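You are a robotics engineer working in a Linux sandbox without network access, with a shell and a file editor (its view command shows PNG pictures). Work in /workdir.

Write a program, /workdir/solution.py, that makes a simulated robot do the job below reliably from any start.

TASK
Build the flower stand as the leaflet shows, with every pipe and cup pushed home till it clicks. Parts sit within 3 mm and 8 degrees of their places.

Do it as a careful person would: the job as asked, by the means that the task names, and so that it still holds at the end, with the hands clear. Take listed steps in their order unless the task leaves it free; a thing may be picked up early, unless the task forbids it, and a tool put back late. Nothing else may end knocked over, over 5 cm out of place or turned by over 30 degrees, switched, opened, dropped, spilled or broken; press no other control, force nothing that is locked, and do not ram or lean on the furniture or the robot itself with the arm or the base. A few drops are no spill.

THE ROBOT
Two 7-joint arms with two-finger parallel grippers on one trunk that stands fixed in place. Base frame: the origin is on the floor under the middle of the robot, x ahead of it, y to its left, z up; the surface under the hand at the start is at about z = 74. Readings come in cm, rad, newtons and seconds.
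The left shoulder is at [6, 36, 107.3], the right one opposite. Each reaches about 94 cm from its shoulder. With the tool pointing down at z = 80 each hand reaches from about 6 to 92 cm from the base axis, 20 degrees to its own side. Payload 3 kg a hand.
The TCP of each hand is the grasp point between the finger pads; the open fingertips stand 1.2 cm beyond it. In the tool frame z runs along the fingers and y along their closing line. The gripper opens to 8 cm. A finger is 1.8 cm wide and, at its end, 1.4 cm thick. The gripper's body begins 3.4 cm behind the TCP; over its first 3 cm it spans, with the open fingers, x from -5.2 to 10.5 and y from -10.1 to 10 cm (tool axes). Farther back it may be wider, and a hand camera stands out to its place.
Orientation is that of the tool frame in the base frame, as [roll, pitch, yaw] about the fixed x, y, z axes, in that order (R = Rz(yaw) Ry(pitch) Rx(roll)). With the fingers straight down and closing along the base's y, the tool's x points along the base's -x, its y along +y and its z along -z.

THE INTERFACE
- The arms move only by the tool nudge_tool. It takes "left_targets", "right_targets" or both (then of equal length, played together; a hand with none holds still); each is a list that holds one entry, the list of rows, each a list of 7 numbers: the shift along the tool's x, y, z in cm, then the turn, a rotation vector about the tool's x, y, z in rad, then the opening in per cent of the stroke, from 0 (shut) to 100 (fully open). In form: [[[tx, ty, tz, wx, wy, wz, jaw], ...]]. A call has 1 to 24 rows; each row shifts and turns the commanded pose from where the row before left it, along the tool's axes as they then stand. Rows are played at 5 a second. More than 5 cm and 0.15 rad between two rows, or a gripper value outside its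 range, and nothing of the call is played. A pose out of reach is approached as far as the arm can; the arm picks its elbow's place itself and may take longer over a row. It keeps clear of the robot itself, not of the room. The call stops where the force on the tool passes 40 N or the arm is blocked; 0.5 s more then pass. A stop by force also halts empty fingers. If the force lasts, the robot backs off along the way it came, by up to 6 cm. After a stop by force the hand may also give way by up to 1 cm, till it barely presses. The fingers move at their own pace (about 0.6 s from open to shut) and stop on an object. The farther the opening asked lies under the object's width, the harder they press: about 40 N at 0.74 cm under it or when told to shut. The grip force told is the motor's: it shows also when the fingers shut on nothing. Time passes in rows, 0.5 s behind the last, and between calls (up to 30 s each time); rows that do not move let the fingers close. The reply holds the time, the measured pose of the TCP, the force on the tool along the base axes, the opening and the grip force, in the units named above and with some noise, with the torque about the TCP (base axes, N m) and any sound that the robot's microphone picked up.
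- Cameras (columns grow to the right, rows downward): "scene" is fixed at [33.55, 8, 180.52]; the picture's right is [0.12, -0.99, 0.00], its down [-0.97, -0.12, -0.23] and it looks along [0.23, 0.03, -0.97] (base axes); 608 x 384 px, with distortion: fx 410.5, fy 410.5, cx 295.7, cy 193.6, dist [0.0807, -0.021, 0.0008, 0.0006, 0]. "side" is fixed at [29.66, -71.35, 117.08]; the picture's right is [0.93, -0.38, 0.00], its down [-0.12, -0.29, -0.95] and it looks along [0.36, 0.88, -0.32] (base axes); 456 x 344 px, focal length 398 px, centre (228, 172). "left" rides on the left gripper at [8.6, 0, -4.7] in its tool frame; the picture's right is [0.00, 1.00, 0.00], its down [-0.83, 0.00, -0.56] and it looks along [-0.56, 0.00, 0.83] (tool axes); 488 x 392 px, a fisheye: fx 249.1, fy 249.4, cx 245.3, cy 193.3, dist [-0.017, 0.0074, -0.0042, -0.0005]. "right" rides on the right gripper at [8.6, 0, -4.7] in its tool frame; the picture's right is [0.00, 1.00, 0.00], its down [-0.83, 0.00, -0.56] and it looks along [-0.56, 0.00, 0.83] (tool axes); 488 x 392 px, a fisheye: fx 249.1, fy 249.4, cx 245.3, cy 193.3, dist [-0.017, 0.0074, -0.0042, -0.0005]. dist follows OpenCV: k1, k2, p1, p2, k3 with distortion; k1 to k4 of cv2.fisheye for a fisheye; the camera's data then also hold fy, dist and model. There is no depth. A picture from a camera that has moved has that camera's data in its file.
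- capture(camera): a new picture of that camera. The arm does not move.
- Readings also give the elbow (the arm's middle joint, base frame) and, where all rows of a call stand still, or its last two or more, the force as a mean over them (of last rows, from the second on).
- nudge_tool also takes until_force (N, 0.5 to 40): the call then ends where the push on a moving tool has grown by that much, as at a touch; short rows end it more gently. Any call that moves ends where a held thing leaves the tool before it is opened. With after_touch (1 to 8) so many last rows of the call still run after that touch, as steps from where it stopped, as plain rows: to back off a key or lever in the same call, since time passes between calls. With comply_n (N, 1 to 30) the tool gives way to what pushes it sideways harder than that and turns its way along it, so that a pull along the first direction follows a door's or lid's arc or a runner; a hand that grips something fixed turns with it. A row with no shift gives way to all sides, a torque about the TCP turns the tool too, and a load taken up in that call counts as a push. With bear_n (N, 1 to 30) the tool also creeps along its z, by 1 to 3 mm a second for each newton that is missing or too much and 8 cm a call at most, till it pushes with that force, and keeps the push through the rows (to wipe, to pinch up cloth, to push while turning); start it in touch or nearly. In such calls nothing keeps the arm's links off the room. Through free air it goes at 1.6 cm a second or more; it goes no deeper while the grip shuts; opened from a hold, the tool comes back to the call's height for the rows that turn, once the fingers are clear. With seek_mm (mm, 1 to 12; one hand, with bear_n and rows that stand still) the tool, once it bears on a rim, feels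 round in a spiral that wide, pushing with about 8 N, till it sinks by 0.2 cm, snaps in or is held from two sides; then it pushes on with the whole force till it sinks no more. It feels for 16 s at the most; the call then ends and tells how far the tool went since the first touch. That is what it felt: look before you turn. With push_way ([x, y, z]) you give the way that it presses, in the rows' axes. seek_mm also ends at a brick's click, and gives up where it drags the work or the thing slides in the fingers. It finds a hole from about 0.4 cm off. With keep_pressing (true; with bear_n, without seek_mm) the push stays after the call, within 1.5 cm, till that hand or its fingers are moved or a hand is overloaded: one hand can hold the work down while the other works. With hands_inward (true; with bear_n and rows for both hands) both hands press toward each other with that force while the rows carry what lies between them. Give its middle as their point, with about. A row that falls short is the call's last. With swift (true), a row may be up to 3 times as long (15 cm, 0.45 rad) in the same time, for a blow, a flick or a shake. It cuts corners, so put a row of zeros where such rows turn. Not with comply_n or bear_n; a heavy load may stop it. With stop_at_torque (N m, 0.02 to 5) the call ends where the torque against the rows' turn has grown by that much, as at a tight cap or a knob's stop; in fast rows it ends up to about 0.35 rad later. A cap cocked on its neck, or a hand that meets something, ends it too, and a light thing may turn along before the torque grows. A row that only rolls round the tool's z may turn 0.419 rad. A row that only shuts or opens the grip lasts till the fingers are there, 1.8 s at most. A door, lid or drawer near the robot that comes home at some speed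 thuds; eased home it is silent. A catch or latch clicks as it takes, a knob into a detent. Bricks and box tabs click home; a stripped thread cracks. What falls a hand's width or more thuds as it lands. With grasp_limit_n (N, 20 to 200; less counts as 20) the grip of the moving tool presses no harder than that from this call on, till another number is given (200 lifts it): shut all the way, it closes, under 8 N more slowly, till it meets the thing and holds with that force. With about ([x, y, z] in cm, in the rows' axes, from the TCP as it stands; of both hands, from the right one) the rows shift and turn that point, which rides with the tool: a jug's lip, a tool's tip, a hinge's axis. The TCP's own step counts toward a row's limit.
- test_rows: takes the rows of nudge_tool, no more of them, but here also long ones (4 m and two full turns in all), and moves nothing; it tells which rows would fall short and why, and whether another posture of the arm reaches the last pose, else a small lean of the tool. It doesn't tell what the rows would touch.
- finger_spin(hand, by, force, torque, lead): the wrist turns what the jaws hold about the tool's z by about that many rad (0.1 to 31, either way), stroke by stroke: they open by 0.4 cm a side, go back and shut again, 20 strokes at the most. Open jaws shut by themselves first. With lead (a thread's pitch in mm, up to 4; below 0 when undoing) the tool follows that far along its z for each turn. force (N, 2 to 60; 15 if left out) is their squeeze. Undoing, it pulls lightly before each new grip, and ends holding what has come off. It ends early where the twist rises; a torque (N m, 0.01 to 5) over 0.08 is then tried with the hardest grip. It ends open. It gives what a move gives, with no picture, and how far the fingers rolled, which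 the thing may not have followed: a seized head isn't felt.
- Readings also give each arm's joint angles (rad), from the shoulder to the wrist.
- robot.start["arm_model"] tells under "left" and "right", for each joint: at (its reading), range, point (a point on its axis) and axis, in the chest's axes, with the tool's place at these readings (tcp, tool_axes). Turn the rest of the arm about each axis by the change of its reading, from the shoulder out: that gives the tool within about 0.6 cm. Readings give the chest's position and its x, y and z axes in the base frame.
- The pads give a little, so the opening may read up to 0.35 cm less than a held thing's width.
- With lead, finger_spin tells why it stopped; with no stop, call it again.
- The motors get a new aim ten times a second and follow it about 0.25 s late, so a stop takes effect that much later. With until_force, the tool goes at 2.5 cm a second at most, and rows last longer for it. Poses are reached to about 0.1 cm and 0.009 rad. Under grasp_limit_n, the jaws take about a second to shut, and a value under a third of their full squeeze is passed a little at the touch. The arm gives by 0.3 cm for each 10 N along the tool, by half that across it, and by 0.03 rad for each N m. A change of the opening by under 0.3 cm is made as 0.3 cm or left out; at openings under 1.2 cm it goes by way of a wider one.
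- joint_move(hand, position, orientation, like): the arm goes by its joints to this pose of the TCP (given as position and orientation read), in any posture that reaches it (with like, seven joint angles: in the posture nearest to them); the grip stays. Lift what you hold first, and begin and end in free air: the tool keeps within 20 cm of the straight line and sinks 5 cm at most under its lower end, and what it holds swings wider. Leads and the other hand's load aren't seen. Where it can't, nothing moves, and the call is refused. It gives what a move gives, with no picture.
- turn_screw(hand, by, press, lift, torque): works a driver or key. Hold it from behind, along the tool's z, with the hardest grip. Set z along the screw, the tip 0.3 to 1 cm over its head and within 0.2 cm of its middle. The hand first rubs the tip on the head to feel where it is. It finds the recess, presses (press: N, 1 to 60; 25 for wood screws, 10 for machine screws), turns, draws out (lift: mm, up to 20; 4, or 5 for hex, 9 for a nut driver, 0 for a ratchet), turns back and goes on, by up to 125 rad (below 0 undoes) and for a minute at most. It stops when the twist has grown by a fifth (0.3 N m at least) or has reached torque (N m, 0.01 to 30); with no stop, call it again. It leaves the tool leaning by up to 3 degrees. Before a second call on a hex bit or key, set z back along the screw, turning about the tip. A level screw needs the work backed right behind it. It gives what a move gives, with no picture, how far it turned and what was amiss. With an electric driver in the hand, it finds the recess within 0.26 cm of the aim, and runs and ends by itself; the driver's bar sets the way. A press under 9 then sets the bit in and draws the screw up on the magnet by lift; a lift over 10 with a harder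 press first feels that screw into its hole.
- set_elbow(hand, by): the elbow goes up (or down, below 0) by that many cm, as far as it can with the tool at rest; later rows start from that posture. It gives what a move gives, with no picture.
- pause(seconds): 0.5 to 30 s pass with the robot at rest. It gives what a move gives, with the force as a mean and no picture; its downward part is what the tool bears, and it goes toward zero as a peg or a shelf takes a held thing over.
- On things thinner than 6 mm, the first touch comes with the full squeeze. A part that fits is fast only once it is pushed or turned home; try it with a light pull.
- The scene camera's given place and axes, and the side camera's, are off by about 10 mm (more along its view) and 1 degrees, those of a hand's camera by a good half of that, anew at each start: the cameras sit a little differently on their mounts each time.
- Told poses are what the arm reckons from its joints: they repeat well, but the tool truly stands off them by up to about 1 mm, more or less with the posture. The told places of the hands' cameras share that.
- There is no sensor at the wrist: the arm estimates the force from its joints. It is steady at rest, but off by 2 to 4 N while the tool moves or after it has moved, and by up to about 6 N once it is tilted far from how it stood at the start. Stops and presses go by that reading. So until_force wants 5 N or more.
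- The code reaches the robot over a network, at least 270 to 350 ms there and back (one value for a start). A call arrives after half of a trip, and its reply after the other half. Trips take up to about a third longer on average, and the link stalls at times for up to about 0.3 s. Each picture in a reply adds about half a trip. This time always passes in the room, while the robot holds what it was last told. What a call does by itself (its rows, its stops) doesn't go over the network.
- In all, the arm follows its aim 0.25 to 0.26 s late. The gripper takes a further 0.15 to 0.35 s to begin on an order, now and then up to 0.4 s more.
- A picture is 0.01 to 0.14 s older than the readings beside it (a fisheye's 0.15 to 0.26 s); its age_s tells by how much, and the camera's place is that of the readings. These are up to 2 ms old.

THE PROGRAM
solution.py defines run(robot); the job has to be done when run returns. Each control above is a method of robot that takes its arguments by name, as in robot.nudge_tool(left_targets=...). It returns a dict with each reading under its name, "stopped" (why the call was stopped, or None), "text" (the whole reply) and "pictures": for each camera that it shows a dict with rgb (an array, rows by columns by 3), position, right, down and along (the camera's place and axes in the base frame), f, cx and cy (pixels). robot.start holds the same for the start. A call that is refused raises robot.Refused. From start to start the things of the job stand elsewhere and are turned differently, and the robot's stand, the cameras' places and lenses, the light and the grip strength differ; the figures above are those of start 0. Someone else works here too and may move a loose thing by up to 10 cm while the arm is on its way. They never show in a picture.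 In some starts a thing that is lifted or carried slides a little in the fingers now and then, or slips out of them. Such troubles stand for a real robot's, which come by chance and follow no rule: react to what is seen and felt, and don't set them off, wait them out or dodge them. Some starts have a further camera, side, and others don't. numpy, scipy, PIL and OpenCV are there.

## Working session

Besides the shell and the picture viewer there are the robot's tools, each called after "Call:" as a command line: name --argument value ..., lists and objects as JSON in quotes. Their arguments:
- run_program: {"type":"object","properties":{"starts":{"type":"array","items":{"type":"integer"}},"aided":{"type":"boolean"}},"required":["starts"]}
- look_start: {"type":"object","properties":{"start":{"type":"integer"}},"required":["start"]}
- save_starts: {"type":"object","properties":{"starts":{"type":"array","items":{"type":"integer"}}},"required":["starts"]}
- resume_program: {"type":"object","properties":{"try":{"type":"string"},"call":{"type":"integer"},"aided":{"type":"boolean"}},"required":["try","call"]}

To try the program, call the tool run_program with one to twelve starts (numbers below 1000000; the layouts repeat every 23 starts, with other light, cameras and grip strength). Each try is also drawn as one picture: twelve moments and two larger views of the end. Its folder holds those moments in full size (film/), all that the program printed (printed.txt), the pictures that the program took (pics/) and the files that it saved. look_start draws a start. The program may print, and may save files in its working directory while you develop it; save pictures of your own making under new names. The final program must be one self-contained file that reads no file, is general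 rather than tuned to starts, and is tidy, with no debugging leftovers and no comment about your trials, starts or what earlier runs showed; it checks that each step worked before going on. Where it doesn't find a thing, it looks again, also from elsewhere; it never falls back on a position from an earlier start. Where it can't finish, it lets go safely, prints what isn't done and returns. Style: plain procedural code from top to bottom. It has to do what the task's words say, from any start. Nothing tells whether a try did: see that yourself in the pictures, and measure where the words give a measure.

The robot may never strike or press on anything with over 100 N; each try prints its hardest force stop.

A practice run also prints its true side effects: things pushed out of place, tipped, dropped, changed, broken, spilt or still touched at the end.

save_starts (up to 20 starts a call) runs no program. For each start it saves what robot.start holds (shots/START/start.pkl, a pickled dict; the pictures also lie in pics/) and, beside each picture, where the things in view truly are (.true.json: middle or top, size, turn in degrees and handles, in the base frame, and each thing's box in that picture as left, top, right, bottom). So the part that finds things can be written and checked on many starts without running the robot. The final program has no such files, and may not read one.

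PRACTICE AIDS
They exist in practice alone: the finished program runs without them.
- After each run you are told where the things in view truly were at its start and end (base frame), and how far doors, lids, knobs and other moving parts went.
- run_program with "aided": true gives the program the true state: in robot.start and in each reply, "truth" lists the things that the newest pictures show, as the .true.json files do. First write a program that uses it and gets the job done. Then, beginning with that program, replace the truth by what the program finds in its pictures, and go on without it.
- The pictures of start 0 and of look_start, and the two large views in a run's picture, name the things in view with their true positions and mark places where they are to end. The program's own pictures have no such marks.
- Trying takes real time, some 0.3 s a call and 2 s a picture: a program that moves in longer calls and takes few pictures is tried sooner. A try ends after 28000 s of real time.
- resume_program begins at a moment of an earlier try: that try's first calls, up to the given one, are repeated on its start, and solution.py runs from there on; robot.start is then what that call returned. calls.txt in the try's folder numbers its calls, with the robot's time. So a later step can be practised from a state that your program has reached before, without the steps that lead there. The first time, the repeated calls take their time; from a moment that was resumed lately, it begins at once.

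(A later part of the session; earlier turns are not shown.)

```bash
cd /workdir; python3 -c "
from PIL import Image
W=Image.new('RGB',(608*3,384*4))
for i in range(12):
    W.paste(Image.open(f'shots/{i+1}/pics/000_scene.png').resize((608,384)),((i%3)*608,(i//3)*384))
W.save('tmp/m1.png')
"; python3 -c "
import pickle
for s in range(40):
    d=pickle.load(open(f'/workdir/shots/{s}/start.pkl','rb'))
    print(s,list(d['pictures']),d['left_position'],d['right_position'],d['chest position'],d['pictures']['scene']['position'],d['pictures']['scene']['rgb'].shape,d['pictures']['right']['rgb'].shape,d['pictures']['right']['f'])
"
```

```text
0 ['scene', 'right', 'left', 'side'] [48.47, 34.26, 101.93] [57.78, -13.98, 104.82] [-0.0, -0.0, 107.3] [ 33.55   8.   180.52] (384, 608, 3) (392, 488, 3) 249.1
1 ['scene', 'right', 'left', 'side'] [54.73, 22.19, 110.35] [47.14, -25.12, 110.75] [0.01, 0.0, 107.31] [ 43.41  -4.84 181.12] (384, 608, 3) (392, 488, 3) 249.1
2 ['scene', 'right', 'left', 'side'] [51.63, 31.29, 106.81] [56.8, -20.93, 105.56] [-0.0, -0.01, 107.3] [ 43.63  28.37 177.9 ] (384, 608, 3) (392, 488, 3) 249.1
3 ['scene', 'right', 'left', 'side'] [54.3, 27.45, 109.83] [61.25, -23.51, 110.76] [-0.02, -0.0, 107.31] [ 43.84  13.67 183.93] (384, 608, 3) (392, 488, 3) 249.1
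4 ['scene', 'right', 'left', 'side'] [65.88, 23.05, 108.92] [55.28, -36.77, 101.49] [0.01, 0.01, 107.3] [ 17.57   1.37 174.44] (384, 608, 3) (392, 488, 3) 249.1
5 ['scene', 'right', 'left', 'side'] [49.49, 33.55, 108.33] [52.86, -15.44, 105.27] [0.0, -0.01, 107.29] [ 51.71 -10.07 183.34] (384, 608, 3) (392, 488, 3) 249.1
6 ['scene', 'right', 'left', 'side'] [56.4, 25.62, 100.09] [48.62, -19.26, 101.63] [0.0, 0.0, 107.3] [ 25.83 -13.24 180.32] (384, 608, 3) (392, 488, 3) 249.1
7 ['scene', 'right', 'left', 'side'] [63.29, 22.45, 102.87] [59.72, -18.01, 102.07] [-0.01, -0.02, 107.28] [ 31.66 -10.07 180.21] (384, 608, 3) (392, 488, 3) 249.1
8 ['scene', 'right', 'left', 'side'] [52.63, 21.04, 106.07] [53.45, -24.46, 105.31] [-0.01, -0.02, 107.31] [106.88 -24.47 165.26] (384, 608, 3) (392, 488, 3) 249.1
9 ['scene', 'right', 'left', 'side'] [63.24, 18.3, 110.62] [51.66, -36.23, 103.81] [0.0, -0.02, 107.29] [ 15.57   3.72 181.92] (384, 608, 3) (392, 488, 3) 249.1
10 ['scene', 'right', 'left', 'side'] [49.78, 48.08, 104.43] [60.03, -3.36, 103.07] [-0.0, 0.02, 107.31] [ 15.67  13.04 178.55] (384, 608, 3) (392, 488, 3) 249.1
11 ['scene', 'right', 'left', 'side'] [45.08, 31.0, 109.58] [62.13, -12.72, 104.25] [-0.01, -0.0, 107.31] [ 48.91  -7.27 181.49] (384, 608, 3) (392, 488, 3) 249.1
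12 ['scene', 'right', 'left', 'side'] [48.35, 26.08, 105.85] [49.67, -18.01, 108.94] [-0.0, -0.0, 107.3] [ 12.14  -7.75 174.33] (384, 608, 3) (392, 488, 3) 249.1
13 ['scene', 'right', 'left', 'side'] [63.53, 24.28, 102.09] [61.79, -29.68, 105.38] [-0.02, 0.0, 107.31] [ 27.74  63.47 145.29] (384, 608, 3) (392, 488, 3) 249.1
14 ['scene', 'right', 'left', 'side'] [47.47, 30.56, 100.04] [56.5, -18.04, 102.46] [-0.0, -0.01, 107.3] [ 83.17  49.22 156.29] (384, 608, 3) (392, 488, 3) 249.1
15 ['scene', 'right', 'left', 'side'] [50.12, 18.57, 101.51] [56.64, -27.68, 107.43] [-0.01, 0.01, 107.3] [ 47.85  16.76 177.13] (384, 608, 3) (392, 488, 3) 249.1
16 ['scene', 'right', 'left', 'side'] [55.58, 29.36, 108.93] [55.65, -19.75, 106.35] [0.01, 0.02, 107.29] [ 26.95   2.99 174.27] (384, 608, 3) (392, 488, 3) 249.1
17 ['scene', 'right', 'left', 'side'] [49.01, 22.5, 110.38] [55.5, -23.26, 102.86] [0.0, -0.0, 107.31] [ 38.89 -21.44 177.21] (384, 608, 3) (392, 488, 3) 249.1
18 ['scene', 'right', 'left', 'side'] [61.47, 29.26, 102.56] [57.08, -16.97, 110.83] [-0.01, -0.01, 107.29] [ 77.14   0.32 182.86] (384, 608, 3) (392, 488, 3) 249.1
19 ['scene', 'right', 'left', 'side'] [56.81, 25.75, 103.06] [60.02, -27.72, 105.36] [0.01, -0.0, 107.29] [ 32.96   6.17 178.57] (384, 608, 3) (392, 488, 3) 249.1
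20 ['scene', 'right', 'left', 'side'] [63.63, 19.84, 109.75] [53.5, -33.43, 101.01] [0.0, 0.01, 107.29] [ 34.84 -18.23 185.22] (384, 608, 3) (392, 488, 3) 249.1
21 ['scene', 'right', 'left', 'side'] [31.67, 69.22, 101.25] [54.24, -12.05, 109.26] [0.0, -0.0, 107.31] [ 66.3   30.21 193.92] (384, 608, 3) (392, 488, 3) 249.1
22 ['scene', 'right', 'left', 'side'] [48.19, 5.77, 101.07] [46.99, -29.87, 106.57] [-0.02, -0.01, 107.31] [ 62.09 -29.63 181.19] (384, 608, 3) (392, 488, 3) 249.1
23 ['scene', 'right', 'left', 'side'] [54.06, 37.72, 110.16] [59.34, -14.71, 106.45] [0.01, 0.02, 107.28] [ 26.34   4.46 178.04] (384, 608, 3) (392, 488, 3) 249.1
24 ['scene', 'right', 'left', 'side'] [55.19, 21.3, 108.77] [58.08, -23.81, 100.75] [0.02, -0.0, 107.29] [ 31.39  60.73 149.43] (384, 608, 3) (392, 488, 3) 249.1
25 ['scene', 'right', 'left', 'side'] [58.13, 33.9, 110.7] [62.11, -25.92, 110.65] [0.0, 0.02, 107.32] [ 43.11   8.68 180.96] (384, 608, 3) (392, 488, 3) 249.1
26 ['scene', 'right', 'left', 'side'] [47.26, 21.48, 100.96] [48.97, -23.59, 102.51] [0.0, -0.02, 107.31] [ 31.25 -82.68 118.11] (384, 608, 3) (392, 488, 3) 249.1
27 ['scene', 'right', 'left', 'side'] [63.66, 24.45, 103.59] [52.77, -36.7, 100.7] [0.0, -0.0, 107.29] [ 17.5    1.62 174.41] (384, 608, 3) (392, 488, 3) 249.1
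28 ['scene', 'right', 'left', 'side'] [48.59, 30.38, 103.11] [65.9, -16.23, 110.56] [0.0, -0.01, 107.3] [ 20.58 -60.57 157.95] (384, 608, 3) (392, 488, 3) 249.1
29 ['scene', 'right', 'left', 'side'] [52.47, 22.5, 103.43] [56.2, -19.46, 108.14] [-0.0, 0.01, 107.31] [ 90.65  -7.19 178.77] (384, 608, 3) (392, 488, 3) 249.1
30 ['scene', 'right', 'left', 'side'] [55.61, 27.01, 100.62] [54.0, -20.88, 106.94] [0.0, 0.01, 107.3] [ 40.34  -2.49 181.9 ] (384, 608, 3) (392, 488, 3) 249.1
31 ['scene', 'right', 'left', 'side'] [46.94, 20.92, 102.04] [62.02, -26.07, 103.38] [-0.0, -0.01, 107.3] [ 47.12  12.32 179.97] (384, 608, 3) (392, 488, 3) 249.1
32 ['scene', 'right', 'left', 'side'] [49.89, 19.93, 104.32] [60.46, -28.89, 107.3] [-0.01, -0.01, 107.29] [ 24.1  -74.83 148.29] (384, 608, 3) (392, 488, 3) 249.1
33 ['scene', 'right', 'left', 'side'] [49.11, 35.04, 108.38] [59.5, -3.49, 100.21] [0.0, 0.0, 107.31] [ 32.57 123.98 123.82] (384, 608, 3) (392, 488, 3) 249.1
34 ['scene', 'right', 'left', 'side'] [50.74, 31.65, 105.64] [50.83, -14.55, 109.89] [0.0, 0.02, 107.3] [ 42.3   23.33 175.89] (384, 608, 3) (392, 488, 3) 249.1
35 ['scene', 'right', 'left', 'side'] [43.79, 27.64, 106.02] [59.65, -15.83, 110.36] [0.0, -0.02, 107.3] [ 15.75   5.77 175.77] (384, 608, 3) (392, 488, 3) 249.1
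36 ['scene', 'right', 'left', 'side'] [49.88, 18.3, 103.49] [63.82, -26.9, 105.38] [0.02, 0.01, 107.3] [ 47.79  -0.24 185.58] (384, 608, 3) (392, 488, 3) 249.1
37 ['scene', 'right', 'left', 'side'] [57.24, 23.44, 107.69] [58.59, -18.65, 104.76] [-0.0, 0.01, 107.3] [ 15.52 -13.41 176.96] (384, 608, 3) (392, 488, 3) 249.1
38 ['scene', 'right', 'left', 'side'] [65.86, 20.83, 105.9] [57.46, -29.34, 109.44] [0.01, -0.0, 107.31] [ 46.66  -3.35 182.34] (384, 608, 3) (392, 488, 3) 249.1
39 ['scene', 'right', 'left', 'side'] [64.37, 25.72, 106.99] [56.6, -14.54, 101.37] [-0.01, -0.01, 107.29] [ 25.27  -1.38 173.95] (384, 608, 3) (392, 488, 3) 249.1
```

View /workdir/tmp/m1.png

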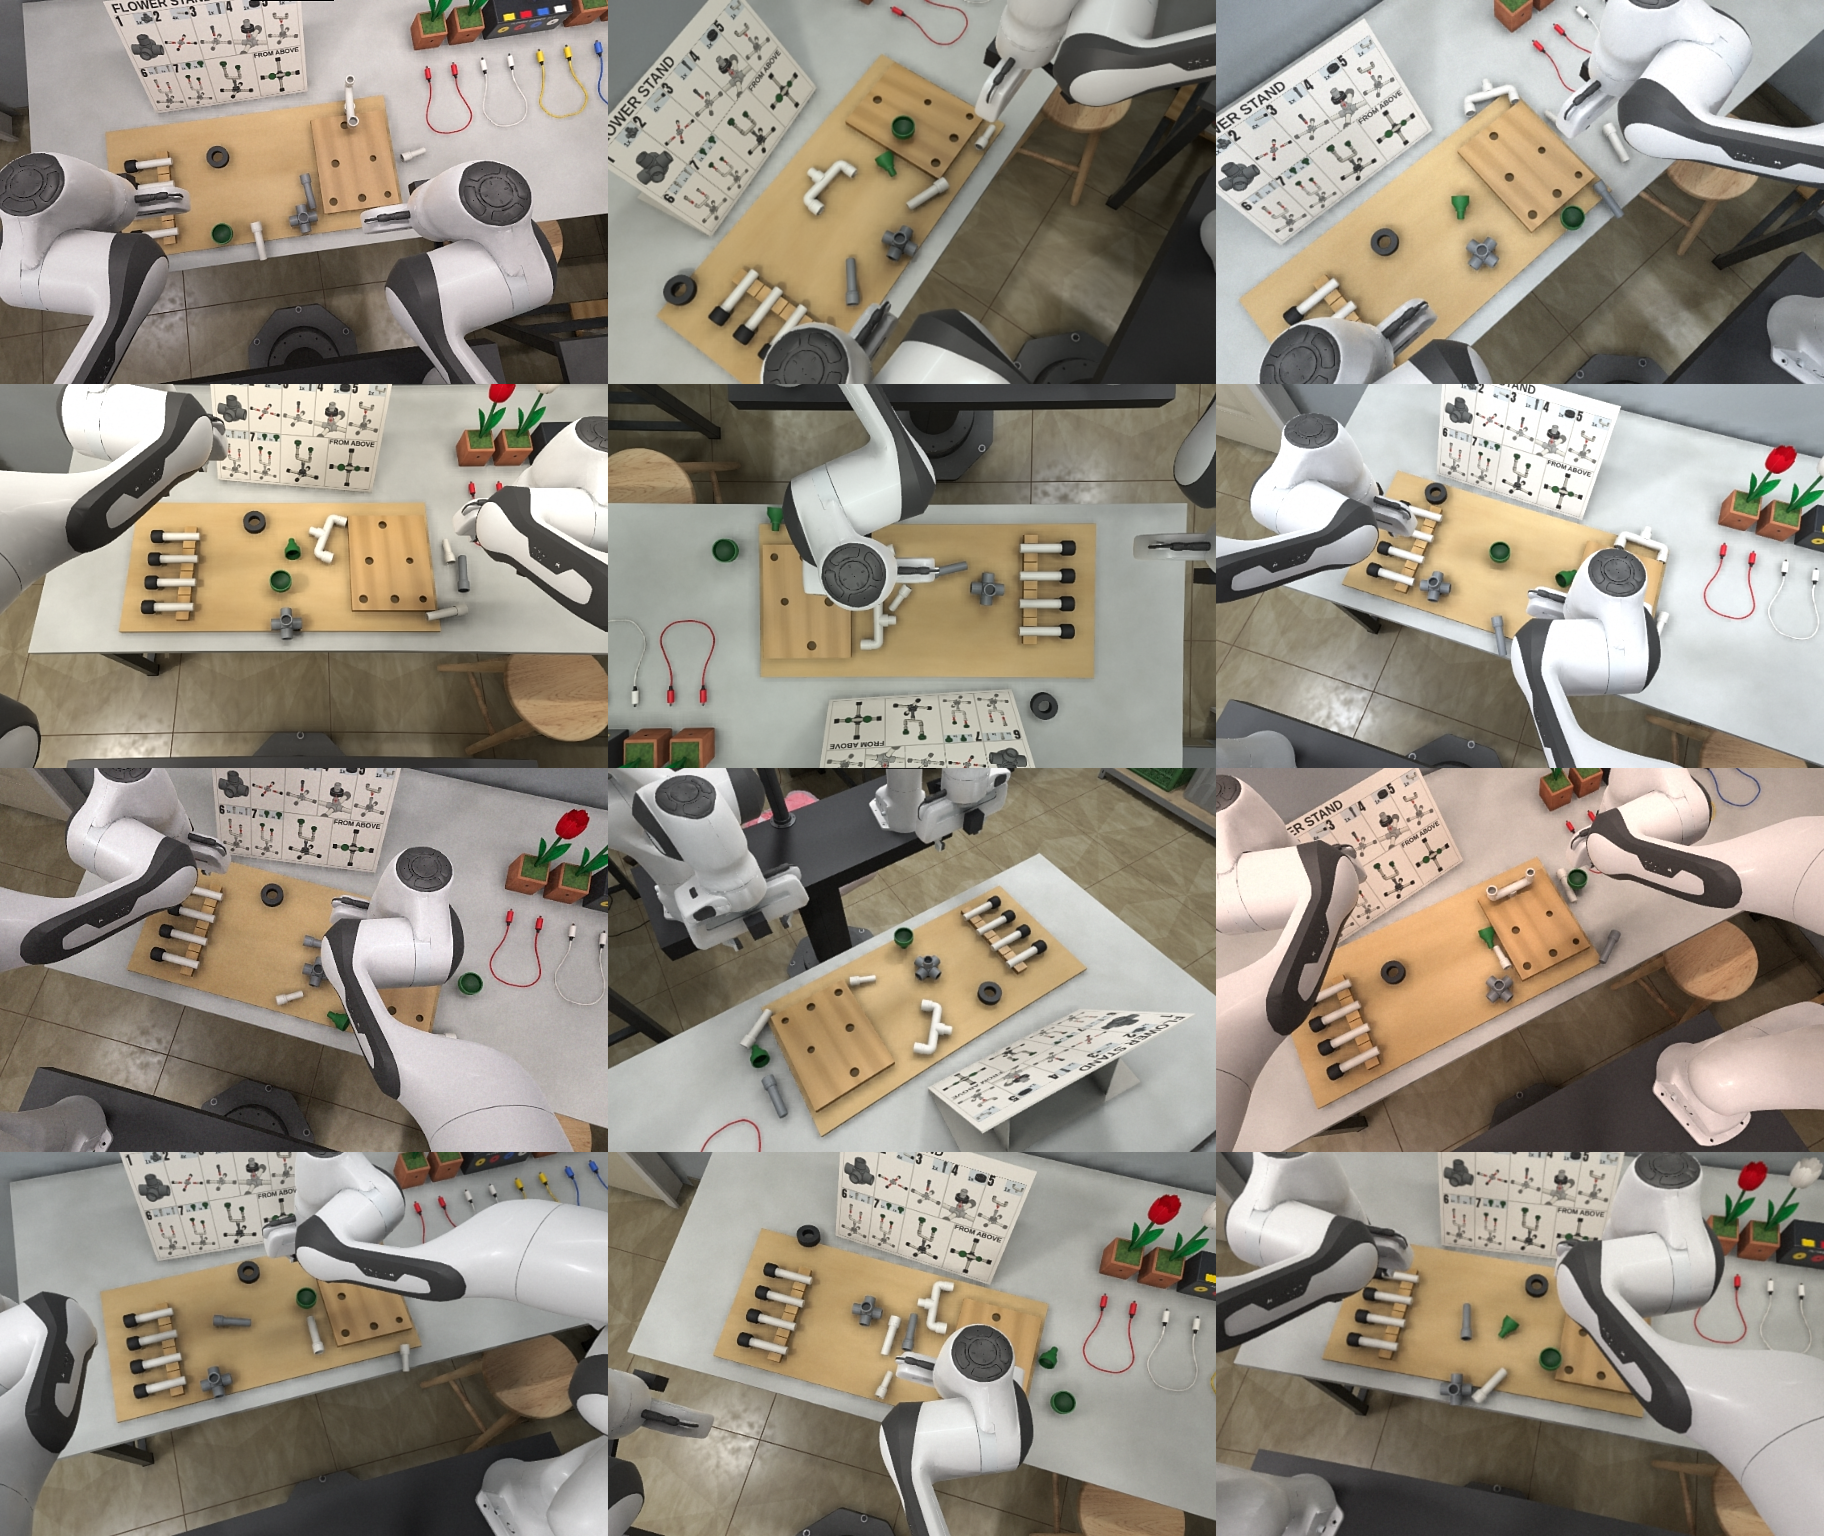

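```bash
cd /workdir; mkdir -p dev; cat > dev/base0.py <<'E'
import math, pickle, time
import numpy as np
from scipy.spatial.transform import Rotation as Rot
CAM_T=np.array([8.6,0,-4.7]); 
def pose(r,h):
    T=np.eye(4); T[:3,:3]=Rot.from_euler('xyz',r[h+'_orientation']).as_matrix(); T[:3,3]=r[h+'_position']; return T
def mk(p,R):
    T=np.eye(4); T[:3,:3]=R; T[:3,3]=p; return T
def down(yaw,pitch=0.0):
    return Rot.from_euler('z',yaw,degrees=True).as_matrix()@np.diag([-1.,1,-1])@Rot.from_euler('y',pitch,degrees=True).as_matrix()
class S: pass
def rows_to(A,B,jaw,step=4.0,turn=0.13):
    d=np.linalg.norm(B[:3,3]-A[:3,3]); w=Rot.from_matrix(A[:3,:3].T@B[:3,:3]).as_rotvec()
    n=max(1,math.ceil(d/step),math.ceil(np.linalg.norm(w)/turn))
    rows=[]
    for i in range(n):
        R=A[:3,:3]@Rot.from_rotvec(w*i/n).as_matrix()
        rows.append([*map(float,R.T@(B[:3,3]-A[:3,3])/n),*map(float,w/n),float(jaw)])
    return rows
def go(robot,h,B,jaw=100,step=4.0,turn=0.13,**kw):
    rows=rows_to(pose(S.r,h),B,jaw,step,turn)
    for i in range(0,len(rows),24):
        S.r=robot.nudge_tool(**{h+'_targets':[rows[i:i+24]]},**kw)
        if S.r['stopped']: print('stopped',S.r['stopped']); break
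    return S.r
def err(h,B):
    A=pose(S.r,h); return np.round(A[:3,3]-B[:3,3],2), np.round(np.degrees(Rot.from_matrix(A[:3,:3]@B[:3,:3].T).as_rotvec()),2)
def view_pose(target,dist,yaw,pitch):
    R=down(yaw,pitch); al=R@np.array([-0.56,0,0.83])
    return mk(np.array(target)-al*dist-R@CAM_T,R)
E
cat dev/base0.py > solution.py; cat >> solution.py <<'E'
def run(robot):
    S.r=robot.start
    print([m for m in dir(robot) if not m.startswith('_')])
    for t in robot.start['truth']: print(t)
    log=[]
    def shot(h,tag):
        r=robot.capture(camera=h); S.r=r
        log.append((tag,h,{k:v for k,v in r.items()}))
        return r
    B=view_pose([92,8,86],26,0,-15)
    r=go(robot,'right',B); print(r['text'],list(r.keys()),list(r['pictures'])); print(err('right',B))
    r=shot('right','leaf'); print(r['text'],list(r.keys())); print(err('right',B))
    for y in (-3,17):
        B=view_pose([92,y,87],20,0,-15)
        r=go(robot,'right',B); print(err('right',B)); shot('right','leaf')
    for tag,p in [('hub',[65.7,13.4,77.7]),('upright',[67.7,4.2,76.1]),('narrow',[67.6,-4,76.4]),('fork',[81.8,-17.9,78.9]),('long',[57.4,5.4,76.1]),('wide',[55,18.6,77.5]),('short',[50.1,-4,75.9])]:
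        for yaw,pitch in ((0,25),(60,0)):
            B=view_pose(p,19,yaw,pitch)
            r=go(robot,'right',B); print(tag,err('right',B),r['time']); shot('right',tag)
    pickle.dump(log,open('log.pkl','wb'))
E
python3 - <<'E'
import json,glob
for s in (0,1,5,9):
  names={}
  for f in glob.glob(f'/workdir/shots/{s}/pics/*.true.json'):
    for t in json.load(open(f))['things']:
        names[t['name']]=t
  print(s,[ (n,t.get('centre'),t.get('size'),t.get('yaw')) for n,t in names.items() if 'pipe' not in n and 'riser' not in n and 'cup' not in n and 'leg' not in n and 'ring' not in n and 'wood' not in n])
E
```

```text
0 []
1 []
5 []
9 [('red lead', [66.7, -49.5, 74.3], None, None), ('flower stand leaflet', [87.7, 8.2, 87.3], [42.0, 19.3, 26.5], -80.0)]
```

Call:
run_program --starts '[0]' --aided true

```text
start 0: the program crashed; ended at 3 s after 2 calls; force stops 0; side effects: none; picture: runs/003_start0/film.png
truly, at the start (base frame, cm): five-way pipe hub middle [65.7, 13.4, 77.7], turned -105.0 degrees; iron ring weight middle [79.3, 11.6, 75.9], turned -102.0 degrees; stand leg middle [54.0, 36.6, 76.6], turned 0.0 degrees; stand leg middle [60.2, 36.6, 76.6], turned 0.0 degrees; stand leg middle [66.4, 36.6, 76.6], turned 0.0 degrees; stand leg middle [72.6, 36.6, 76.6], turned 0.0 degrees; grey upright pipe middle [67.7, 4.2, 76.1], turned 49.0 degrees; pipe fork middle [81.8, -17.9, 78.9], turned -168.0 degrees; long thick riser middle [57.4, 5.4, 76.1], turned -22.0 degrees; short thin riser middle [50.1, -4.0, 75.9], turned -127.0 degrees; wide flower cup middle [55.0, 18.6, 77.5], turned 46.0 degrees; narrow flower cup middle [67.6, -4.0, 76.4], turned 174.0 degrees; notched wooden rest middle [63.3, 33.2, 75.6], turned -90.0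 degrees; drilled wooden block middle [66.0, -17.0, 75.7], turned -90.0 degrees; pipe work board middle [66.0, 10.0, 74.4], turned -90.0 degrees
truly, at the end (base frame, cm): five-way pipe hub middle [65.7, 13.4, 77.7], turned -105.0 degrees; iron ring weight middle [79.3, 11.6, 75.9], turned -102.0 degrees; stand leg middle [54.0, 36.6, 76.6], turned 0.0 degrees; stand leg middle [60.2, 36.6, 76.6], turned 0.0 degrees; stand leg middle [66.4, 36.6, 76.6], turned 0.0 degrees; stand leg middle [72.6, 36.6, 76.6], turned 0.0 degrees; grey upright pipe middle [67.7, 4.2, 76.1], turned 49.0 degrees; pipe fork middle [81.8, -17.9, 78.9], turned -168.0 degrees; long thick riser middle [57.4, 5.4, 76.1], turned -22.0 degrees; short thin riser middle [50.1, -4.0, 75.9], turned -127.0 degrees; wide flower cup middle [55.0, 18.6, 77.5], turned 46.0 degrees; narrow flower cup middle [67.6, -4.0, 76.4], turned 174.0 degrees; flower stand leaflet middle [95.5, 13.7, 87.3], turned -93.0 degrees; pipe work board middle [66.0, 10.0, 74.4], turned -90.0 degrees; notched wooden rest middle [63.3, 33.2, 75.6], turned -90.0 degrees; drilled wooden block middle [66.0, -17.0, 75.7], turned -90.0 degrees
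': [66.0, 10.0, 74.4], 'size': [76.0, 35.0, 0.9], 'yaw': -90.0, 'tilt': 0, 'foot_top_z': [74.0, 74.9]}
time: 2.5
left_position: [48.46, 34.26, 101.94]
left_orientation: [-3.141, 0.002, -3.138]
left_ft_force: [1.0, 0.9, 0.0]
left_ft_torque: [-0.08, 0.09, -0.01]
left_gripper_width: 7.99
left_grip_force: 0.0
left_joint angles: [0.03, -0.304, 0.01, 2.543, 0.005, 0.901, 0.04]
left_elbow: [4.41, 36.0, 139.91]
right_position: [78.7, 5.13, 101.43]
right_orientation: [3.137, 0.227, 3.141]
right_ft_force: [-1.0, -0.2, 1.4]
right_ft_torque: [0.1, 0.02, 0.02]
right_gripper_width: 7.99
right_grip_force: 0.1
right_joint angles: [0.525, 1.148, 0.056, 0.452, -0.168, 1.346, 0.562]
right_elbow: [33.62, -19.49, 112.71]
right hand out of reach, approached as far as the arm can: row 8 (row 8: the arm is stretched; short by 0.6 cm and 0.0 rad)
right joints allow a turn about the tool's z of: [1.571, -4.189]
chest position: [-0.02, 0.01, 107.3]
chest axes: [[1.0, 0.0, 0.0002], [0.0, 1.0, -0.0001], [-0.0002, 0.0001, 1.0]] ['stopped', 'text', 'time', 'left_position', 'left_orientation', 'left_ft_force', 'left_ft_torque', 'left_gripper_width', 'left_grip_force', 'left_joint angles', 'left_elbow', 'right_position', 'right_orientation', 'right_ft_force', 'right_ft_torque', 'right_gripper_width', 'right_grip_force', 'right_joint angles', 'right_elbow', 'right hand out of reach, approached as far as the arm can', "right joints allow a turn about the tool's z of", 'chest position', 'chest axes', 'truth', 'pictures'] []
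(array([-3.17, -2.87,  0.67]), array([0.26, 1.99, 0.03]))
taken ['stopped', 'text', 'taken', 'truth', 'pictures']
Traceback (most recent call last):
  File "solution.py", line 42, in run
    r=shot('right','leaf'); print(r['text'],list(r.keys())); print(err('right',B))
                                                                   ~~~^^^^^^^^^^^
  File "solution.py", line 27, in err
    A=pose(S.r,h); return np.round(A[:3,3]-B[:3,3],2), np.round(np.degrees(Rot.from_matrix(A[:3,:3]@B[:3,:3].T).as_rotvec()),2)
  File "solution.py", line 6, in pose
    T=np.eye(4); T[:3,:3]=Rot.from_euler('xyz',r[h+'_orientation']).as_matrix(); T[:3,3]=r[h+'_position']; return T
                                               ~^^^^^^^^^^^^^^^^^^
KeyError: 'right_orientation'
```

```bash
cd /workdir; ls runs/003_start0 runs/003_start0/*/; cat runs/003_start0/calls.txt | cut -c1-300; head -c 600 runs/003_start0/printed.txt; python3 - <<'E'
import pickle,numpy as np
from scipy.spatial.transform import Rotation as Rot
d=pickle.load(open('/workdir/shots/0/start.pkl','rb'))
for h in ('left','right'):
    m=d['arm_model'][h]
    at=np.array(m['at']);P=np.array(m['point']);A=np.array(m['axis']);A/=np.linalg.norm(A,axis=1)[:,None]
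    # zero config
    T=np.eye(4)
    for i in range(7):
        p=T[:3,:3]@P[i]+T[:3,3]; a=T[:3,:3]@A[i]
        print(h,i,np.round(p,2),np.round(a,3))
        R=Rot.from_rotvec(A[i]*(0-at[i])).as_matrix(); J=np.eye(4);J[:3,:3]=R;J[:3,3]=P[i]-R@P[i]
        T=T@J
    print(np.round(T[:3,:3]@m['tcp']+T[:3,3],2),np.round(T[:3,:3]@np.array(m['tool_axes']).T,3))
E
```

```text
runs/003_start0:
calls.txt
film
film.png
pics
printed.txt
solution.py

runs/003_start0/film/:
00_0s.png
01_0s.png
02_0s.png
03_0s.png
04_0s.png
05_0s.png
06_3s.png
07_3s.png
08_3s.png
09_3s.png
10_3s.png
11_3s.png

runs/003_start0/pics/:
000_left.json
000_left.png
000_right.json
000_right.png
000_scene.json
000_scene.png
000_side.json
000_side.png
002_right.json
002_right.png
1 2.5 s nudge_tool
2 2.8 s capture
['Refused', 'start']
{'name': 'five-way pipe hub', 'centre': [65.7, 13.4, 77.7], 'size': [7.2, 7.2, 5.6], 'yaw': -105.0, 'tilt': 0, 'foot_top_z': [74.9, 80.5]}
{'name': 'iron ring weight', 'centre': [79.3, 11.6, 75.9], 'size': [5.8, 5.8, 2.0], 'yaw': -102.0, 'tilt': 0, 'foot_top_z': [74.9, 76.9]}
{'name': 'stand leg', 'centre': [54.0, 36.6, 76.6], 'size': [3.4, 3.4, 11.8], 'yaw': 0.0, 'tilt': 90, 'foot_top_z': [74.6, 78.6]}
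{'name': 'stand leg', 'centre': [60.2, 36.6, 76.6], 'size': [3.4, 3.4, 11.8], 'yaw': 0.0, 'tilt': 90, 'foot_top_z': [74.6, 78.6]}
{'name': 'stand leg', 'centre': [66.4, 36.left 0 [ 6. 36.  0.] [ 0.  0. -1.]
left 1 [ 6. 36.  0.] [0. 1. 0.]
left 2 [ 6.   36.   31.59] [ 0. -0. -1.]
left 3 [14.25 36.   31.6 ] [ 0.  1. -0.]
left 4 [ 5.99 36.   70.  ] [ 0. -0. -1.]
left 5 [ 5.99 36.   70.  ] [-0.  1. -0.]
left 6 [-2.8 36.  80.7] [-0. -0. -1.]
[-2.81 36.   90.7 ] [[ 1. -0.  0.]
 [ 0.  1.  0.]
 [-0. -0.  1.]]
right 0 [  6. -36.   0.] [0. 0. 1.]
right 1 [  6. -36.   0.] [0. 1. 0.]
right 2 [  6.  -36.   31.6] [0. 0. 1.]
right 3 [ 14.25 -36.    31.6 ] [0. 1. 0.]
right 4 [  6. -36.  70.] [ 0. -0.  1.]
right 5 [  6. -36.  70.] [0. 1. 0.]
right 6 [ -2.8 -36.   80.7] [0. 0. 1.]
[ -2.8  -35.99  90.7 ] [[ 1.  0.  0.]
 [-0.  1.  0.]
 [-0. -0.  1.]]
```

```bash
cd /workdir; cat dev/base0.py > solution.py; cat >> solution.py <<'E'
def run(robot):
    S.r=robot.start
    log=[]
    def shot(h,tag):
        r=robot.capture(camera=h)
        log.append((tag,h,S.r,r))
        return r
    def mv(h,B,tag):
        r=go(robot,h,B); print(tag,err(h,B),r['time'],[k for k in r if 'reach' in k]); shot(h,tag)
    for y in (22,6):
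        mv('left',mk([85,y,104],down(0,-45)),'leaf')
    mv('left',mk([82,14,96],down(0,-40)),'leaf')
    mv('left',mk([60,34,104],down(0,0)),'back')
    for tag,p in [('leg',[60.2,36.6,76.6])]:
        for yaw,pitch in ((0,20),(-70,0)):
            mv('left',view_pose(p,19,yaw,pitch),tag)
    mv('left',mk([45,45,104],down(0,0)),'back')
    for tag,p in [('hub',[65.7,13.4,77.7]),('upright',[67.7,4.2,76.1]),('narrow',[67.6,-4,76.4]),('fork',[80,-17.9,80.9]),('long',[57.4,5.4,76.1]),('wide',[55,18.6,77.5]),('short',[50.1,-4,75.9])]:
        for yaw,pitch in ((0,15 if tag!='fork' else 0),(60,-10)):
            mv('right',view_pose(p,19,yaw,pitch),tag)
    pickle.dump(log,open('log.pkl','wb'))
E
```

```text
(no output)
```

Call:
run_program --starts '[0]' --aided true

```text
start 0: the program ran to its end; ended at 64 s after 42 calls; force stops 0; side effects: none; picture: runs/004_start0/film.png
truly, at the start (base frame, cm): five-way pipe hub middle [65.7, 13.4, 77.7], turned -105.0 degrees; iron ring weight middle [79.3, 11.6, 75.9], turned -102.0 degrees; stand leg middle [54.0, 36.6, 76.6], turned 0.0 degrees; stand leg middle [60.2, 36.6, 76.6], turned 0.0 degrees; stand leg middle [66.4, 36.6, 76.6], turned 0.0 degrees; stand leg middle [72.6, 36.6, 76.6], turned 0.0 degrees; grey upright pipe middle [67.7, 4.2, 76.1], turned 49.0 degrees; pipe fork middle [81.8, -17.9, 78.9], turned -168.0 degrees; long thick riser middle [57.4, 5.4, 76.1], turned -22.0 degrees; short thin riser middle [50.1, -4.0, 75.9], turned -127.0 degrees; wide flower cup middle [55.0, 18.6, 77.5], turned 46.0 degrees; narrow flower cup middle [67.6, -4.0, 76.4], turned 174.0 degrees; notched wooden rest middle [63.3, 33.2, 75.6], turned -90.0 degrees; drilled wooden block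 middle [66.0, -17.0, 75.7], turned -90.0 degrees; pipe work board middle [66.0, 10.0, 74.4], turned -90.0 degrees
truly, at the end (base frame, cm): five-way pipe hub middle [65.7, 13.4, 77.7], turned -105.0 degrees; iron ring weight middle [79.3, 11.6, 75.9], turned -102.0 degrees; stand leg middle [54.0, 36.6, 76.6], turned 0.0 degrees; stand leg middle [60.2, 36.6, 76.6], turned 0.0 degrees; stand leg middle [66.4, 36.6, 76.6], turned 0.0 degrees; stand leg middle [72.6, 36.6, 76.6], turned 0.0 degrees; grey upright pipe middle [67.7, 4.2, 76.1], turned 49.0 degrees; pipe fork middle [81.8, -17.9, 78.9], turned -168.0 degrees; long thick riser middle [57.4, 5.4, 76.1], turned -22.0 degrees; short thin riser middle [50.1, -4.0, 75.9], turned -127.0 degrees; wide flower cup middle [55.0, 18.6, 77.5], turned 46.0 degrees; narrow flower cup middle [67.6, -4.0, 76.4], turned 174.0 degrees; drilled wooden block middle [66.0, -17.0, 75.7], turned -90.0 degrees; pipe work board middle [66.0, 10.0, 74.4], turned -90.0 degrees; notched wooden rest middle [63.3, 33.2, 75.6], turned -90.0 degrees
leaf (array([-0.02,  0.05,  0.  ]), array([-0.15,  0.19, -0.05])) 3.5 []
leaf (array([ 0.13, -0.01, -0.01]), array([ 0.35, -0.09,  0.14])) 6.5 []
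leaf (array([-0.06, -0.08, -0.05]), array([-0.46, -0.51, -0.01])) 8.2 []
back (array([0.15, 0.03, 0.23]), array([ 0.03,  0.11, -0.21])) 11.1 []
leg (array([-0.14,  0.05,  0.09]), array([0.19, 0.17, 0.14])) 13.3 []
leg (array([ 0.04, -0.04, -0.06]), array([ 0.14, -0.05, -0.11])) 16.5 []
back (array([0.02, 0.01, 0.03]), array([0.03, 0.17, 0.21])) 20.5 []
hub (array([-0.73, -1.97,  1.11]), array([-0.03, -1.31, -0.08])) 23.8 ['right hand out of reach, approached as far as the arm can']
hub (array([-0.  ,  0.07, -0.02]), array([0.02, 0.22, 0.34])) 26.8 []
upright (array([-0.03, -0.01,  0.07]), array([ 0.09, -0.22, -0.4 ])) 29.8 []
upright (array([ 0.02,  0.  , -0.03]), array([-0.03,  0.12,  0.32])) 32.8 []
narrow (array([-0.02, -0.04, -0.07]), array([-0.03, -0.1 , -0.31])) 35.8 []
narrow (array([ 0.06,  0.04, -0.01]), array([-0.02, -0.09,  0.41])) 38.8 []
fork (array([-0.14, -0.08,  0.05]), array([-0.09,  0.29, -0.32])) 41.8 []
fork (array([ 0.07, -0.01, -0.11]), array([ 0.23, -0.23,  0.06])) 44.9 []
long (array([ 0.06,  0.  , -0.  ]), array([-0.31,  0.41, -0.29])) 48.0 []
long (array([-0.01,  0.  ,  0.05]), array([ 0.21, -0.61,  0.29])) 51.0 []
wide (array([ 0.08,  0.  , -0.09]), array([-0.2 ,  0.13, -0.27])) 54.1 []
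wide (array([0.01, 0.  , 0.1 ]), array([0.17, 0.13, 0.12])) 57.1 []
short (array([ 0.01,  0.02, -0.02]), array([0.09, 0.13, 0.07])) 60.1 []
short (array([ 0.04, -0.03, -0.03]), array([-0.18, -0.13, -0.07])) 63.1 []
```

```bash
cd /workdir; ls runs/004_start0 runs/004_start0/pics | tr '\n' ' '; python3 -c "
from PIL import Image
W=Image.new('RGB',(488*4,392*2))
for i,n in enumerate(['002','004']):
    W.paste(Image.open(f'runs/004_start0/pics/{n}_left.png').rotate(180).resize((976,784),Image.LANCZOS),(i*976,0))
W.save('tmp/m1.png')
"
```

```text
runs/004_start0: calls.txt film film.png log.pkl pics printed.txt solution.py  runs/004_start0/pics: 000_left.json 000_left.png 000_right.json 000_right.png 000_scene.json 000_scene.png 000_side.json 000_side.png 002_left.json 002_left.png 005_left.json 005_left.png 007_left.json 007_left.png 009_left.json 009_left.png 012_left.json 012_left.png 014_left.json 014_left.png 017_left.json 017_left.png 019_right.json 019_right.png 022_right.json 022_right.png 024_right.json 024_right.png 027_right.json 027_right.png 029_right.json 029_right.png 032_right.json 032_right.png 034_right.json 034_right.png 037_right.json 037_right.png 039_right.json 039_right.png 042_right.json 042_right.png 044_right.json 044_right.png 047_right.json 047_right.png 049_right.json 049_right.png 052_right.json 052_right.png Traceback (most recent call last):
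  File "<string>", line 5, in <module>
    W.paste(Image.open(f'runs/004_start0/pics/{n}_left.png').rotate(180).resize((976,784),Image.LANCZOS),(i*976,0))
            ~~~~~~~~~~^^^^^^^^^^^^^^^^^^^^^^^^^^^^^^^^^^^^^^
    fp = builtins.open(filename, "rb")
FileNotFoundError: [Errno 2] No such file or directory: 'runs/004_start0/pics/004_left.png'
```

View /workdir/tmp/m1.png

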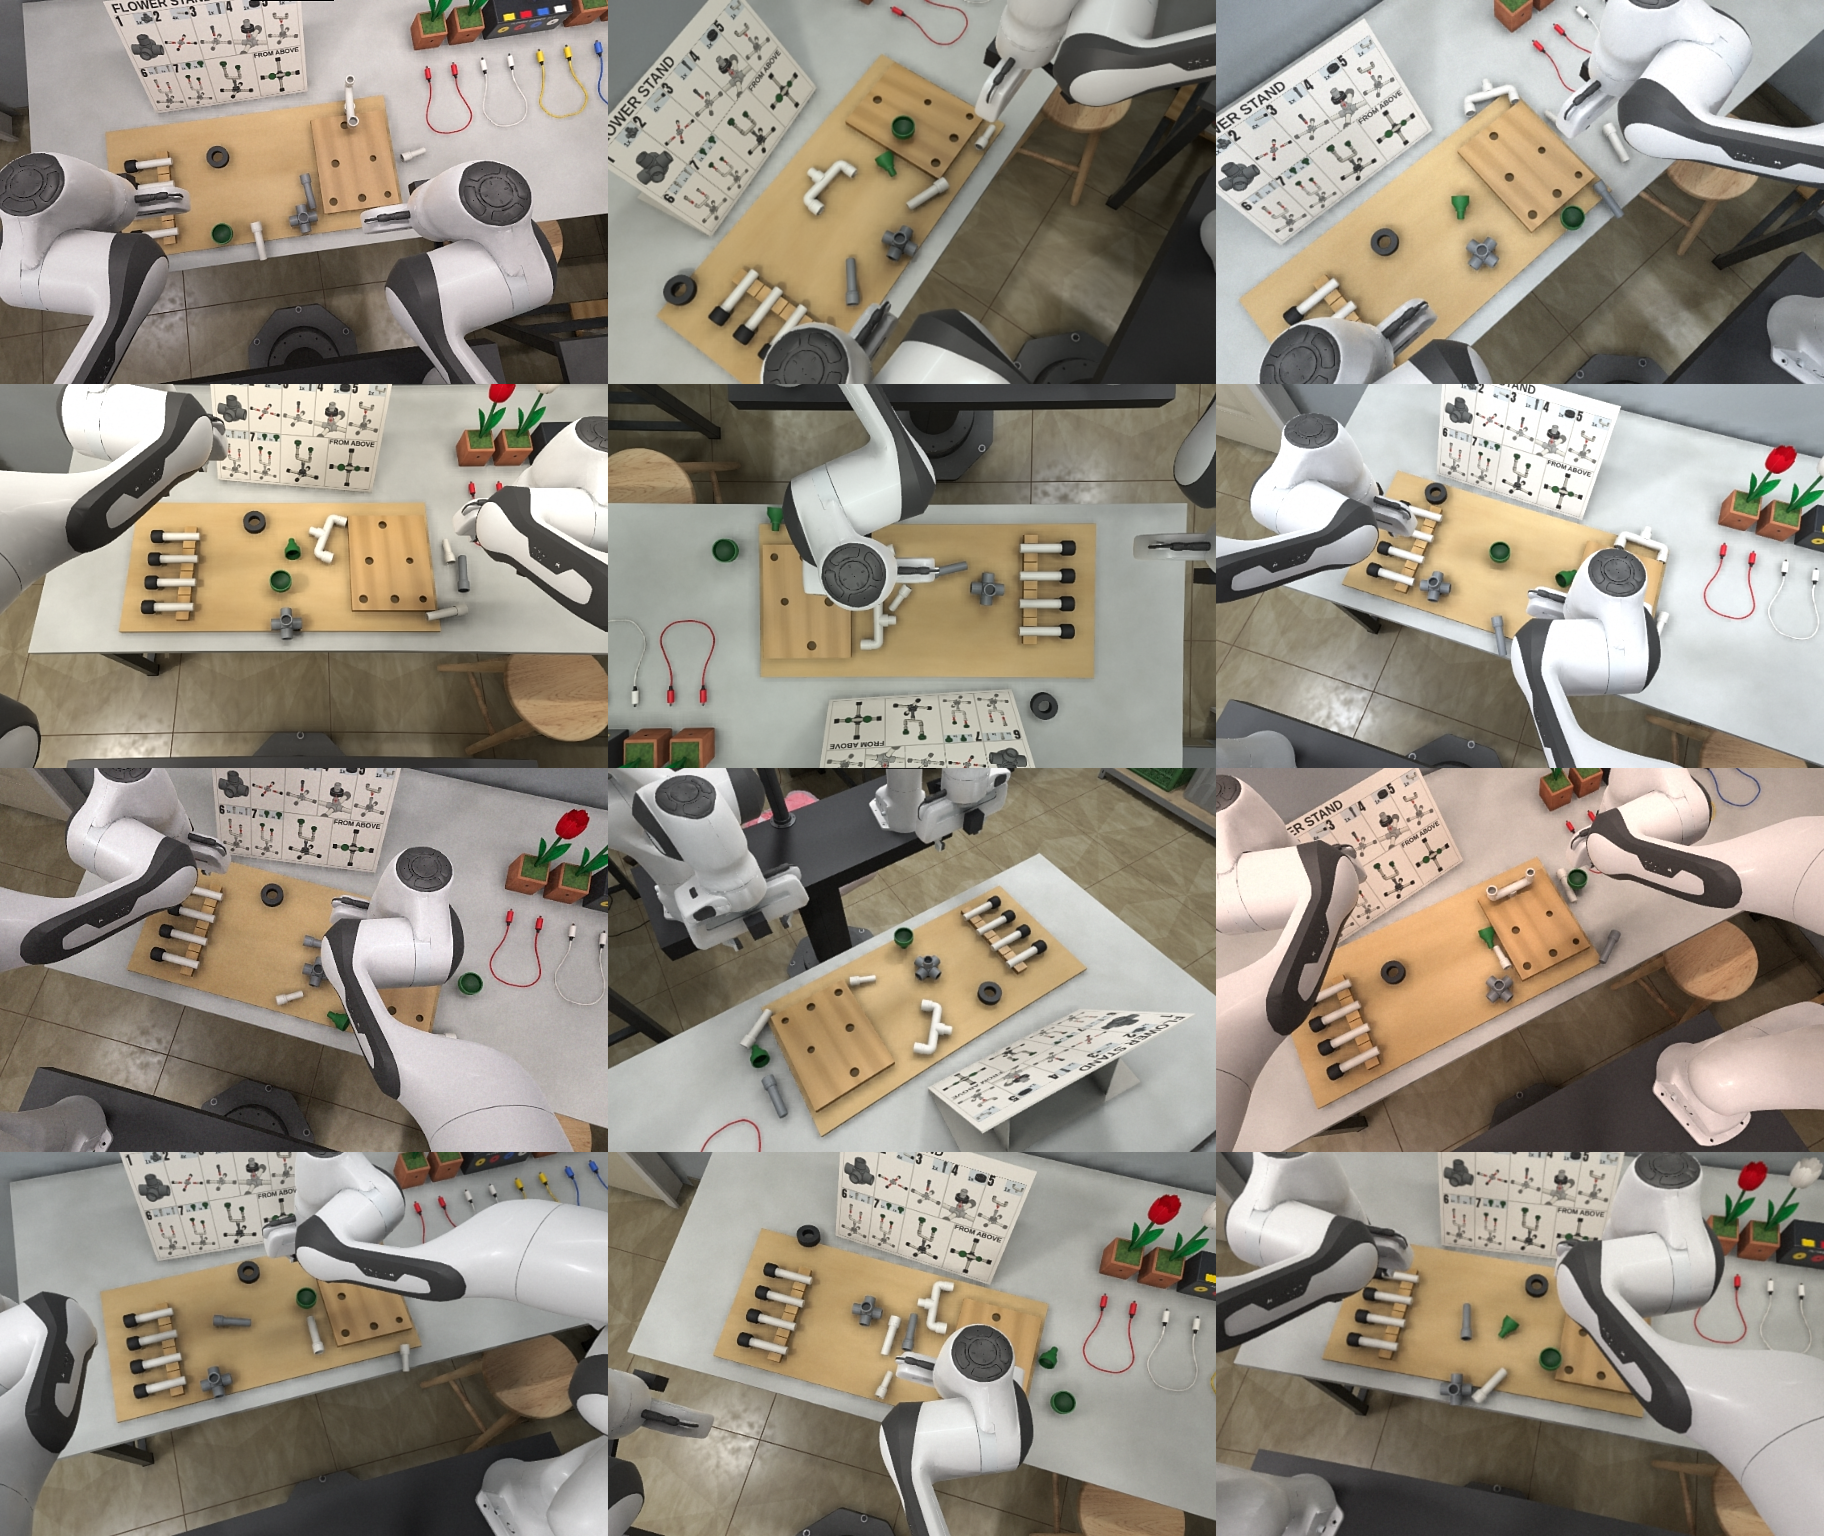

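```bash
cd /workdir; python3 -c "
from PIL import Image
W=Image.new('RGB',(488*4,392*2))
for i,n in enumerate(['002','005']):
    W.paste(Image.open(f'runs/004_start0/pics/{n}_left.png').rotate(180).resize((976,784),Image.LANCZOS),(i*976,0))
W.save('tmp/leaf.png')
"
```

```text
(no output)
```

View /workdir/tmp/leaf.png

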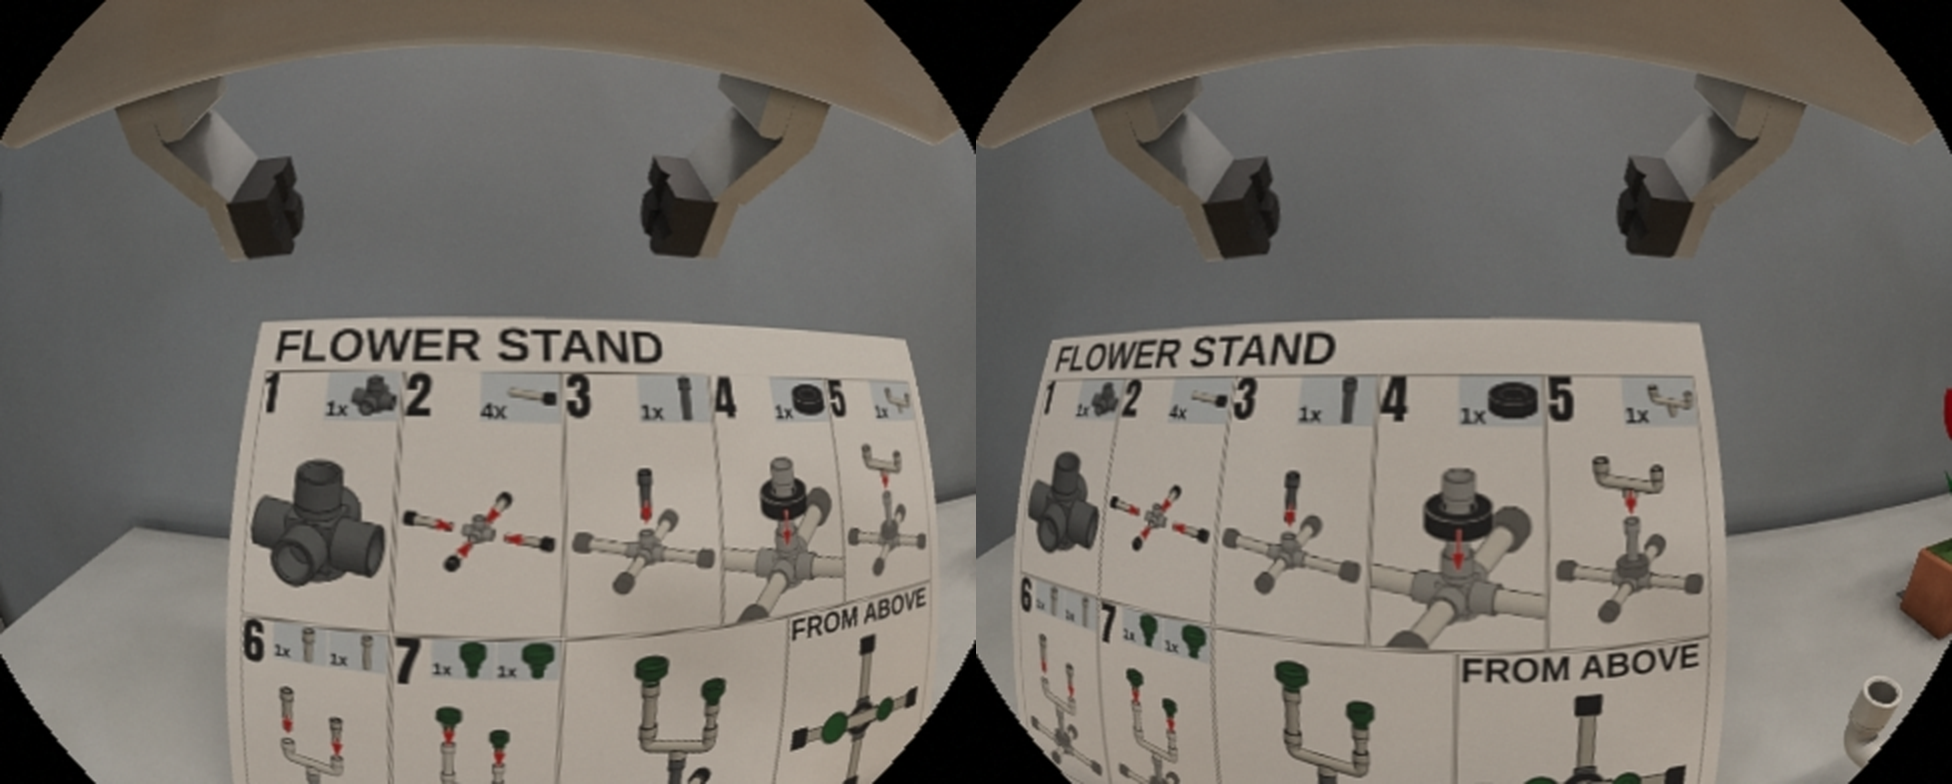

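```bash
cd /workdir; python3 -c "
from PIL import Image
W=Image.new('RGB',(400*4,330*3))
for i,n in enumerate(['012_left','014_left','019_right','022_right','024_right','029_right','032_right','034_right','037_right','042_right','047_right','049_right']):
    W.paste(Image.open(f'runs/004_start0/pics/{n}.png').crop((144,105,344,270)).resize((400,330),Image.LANCZOS),((i%4)*400,(i//4)*330))
W.save('tmp/parts.png')
"
```

```text
(no output)
```

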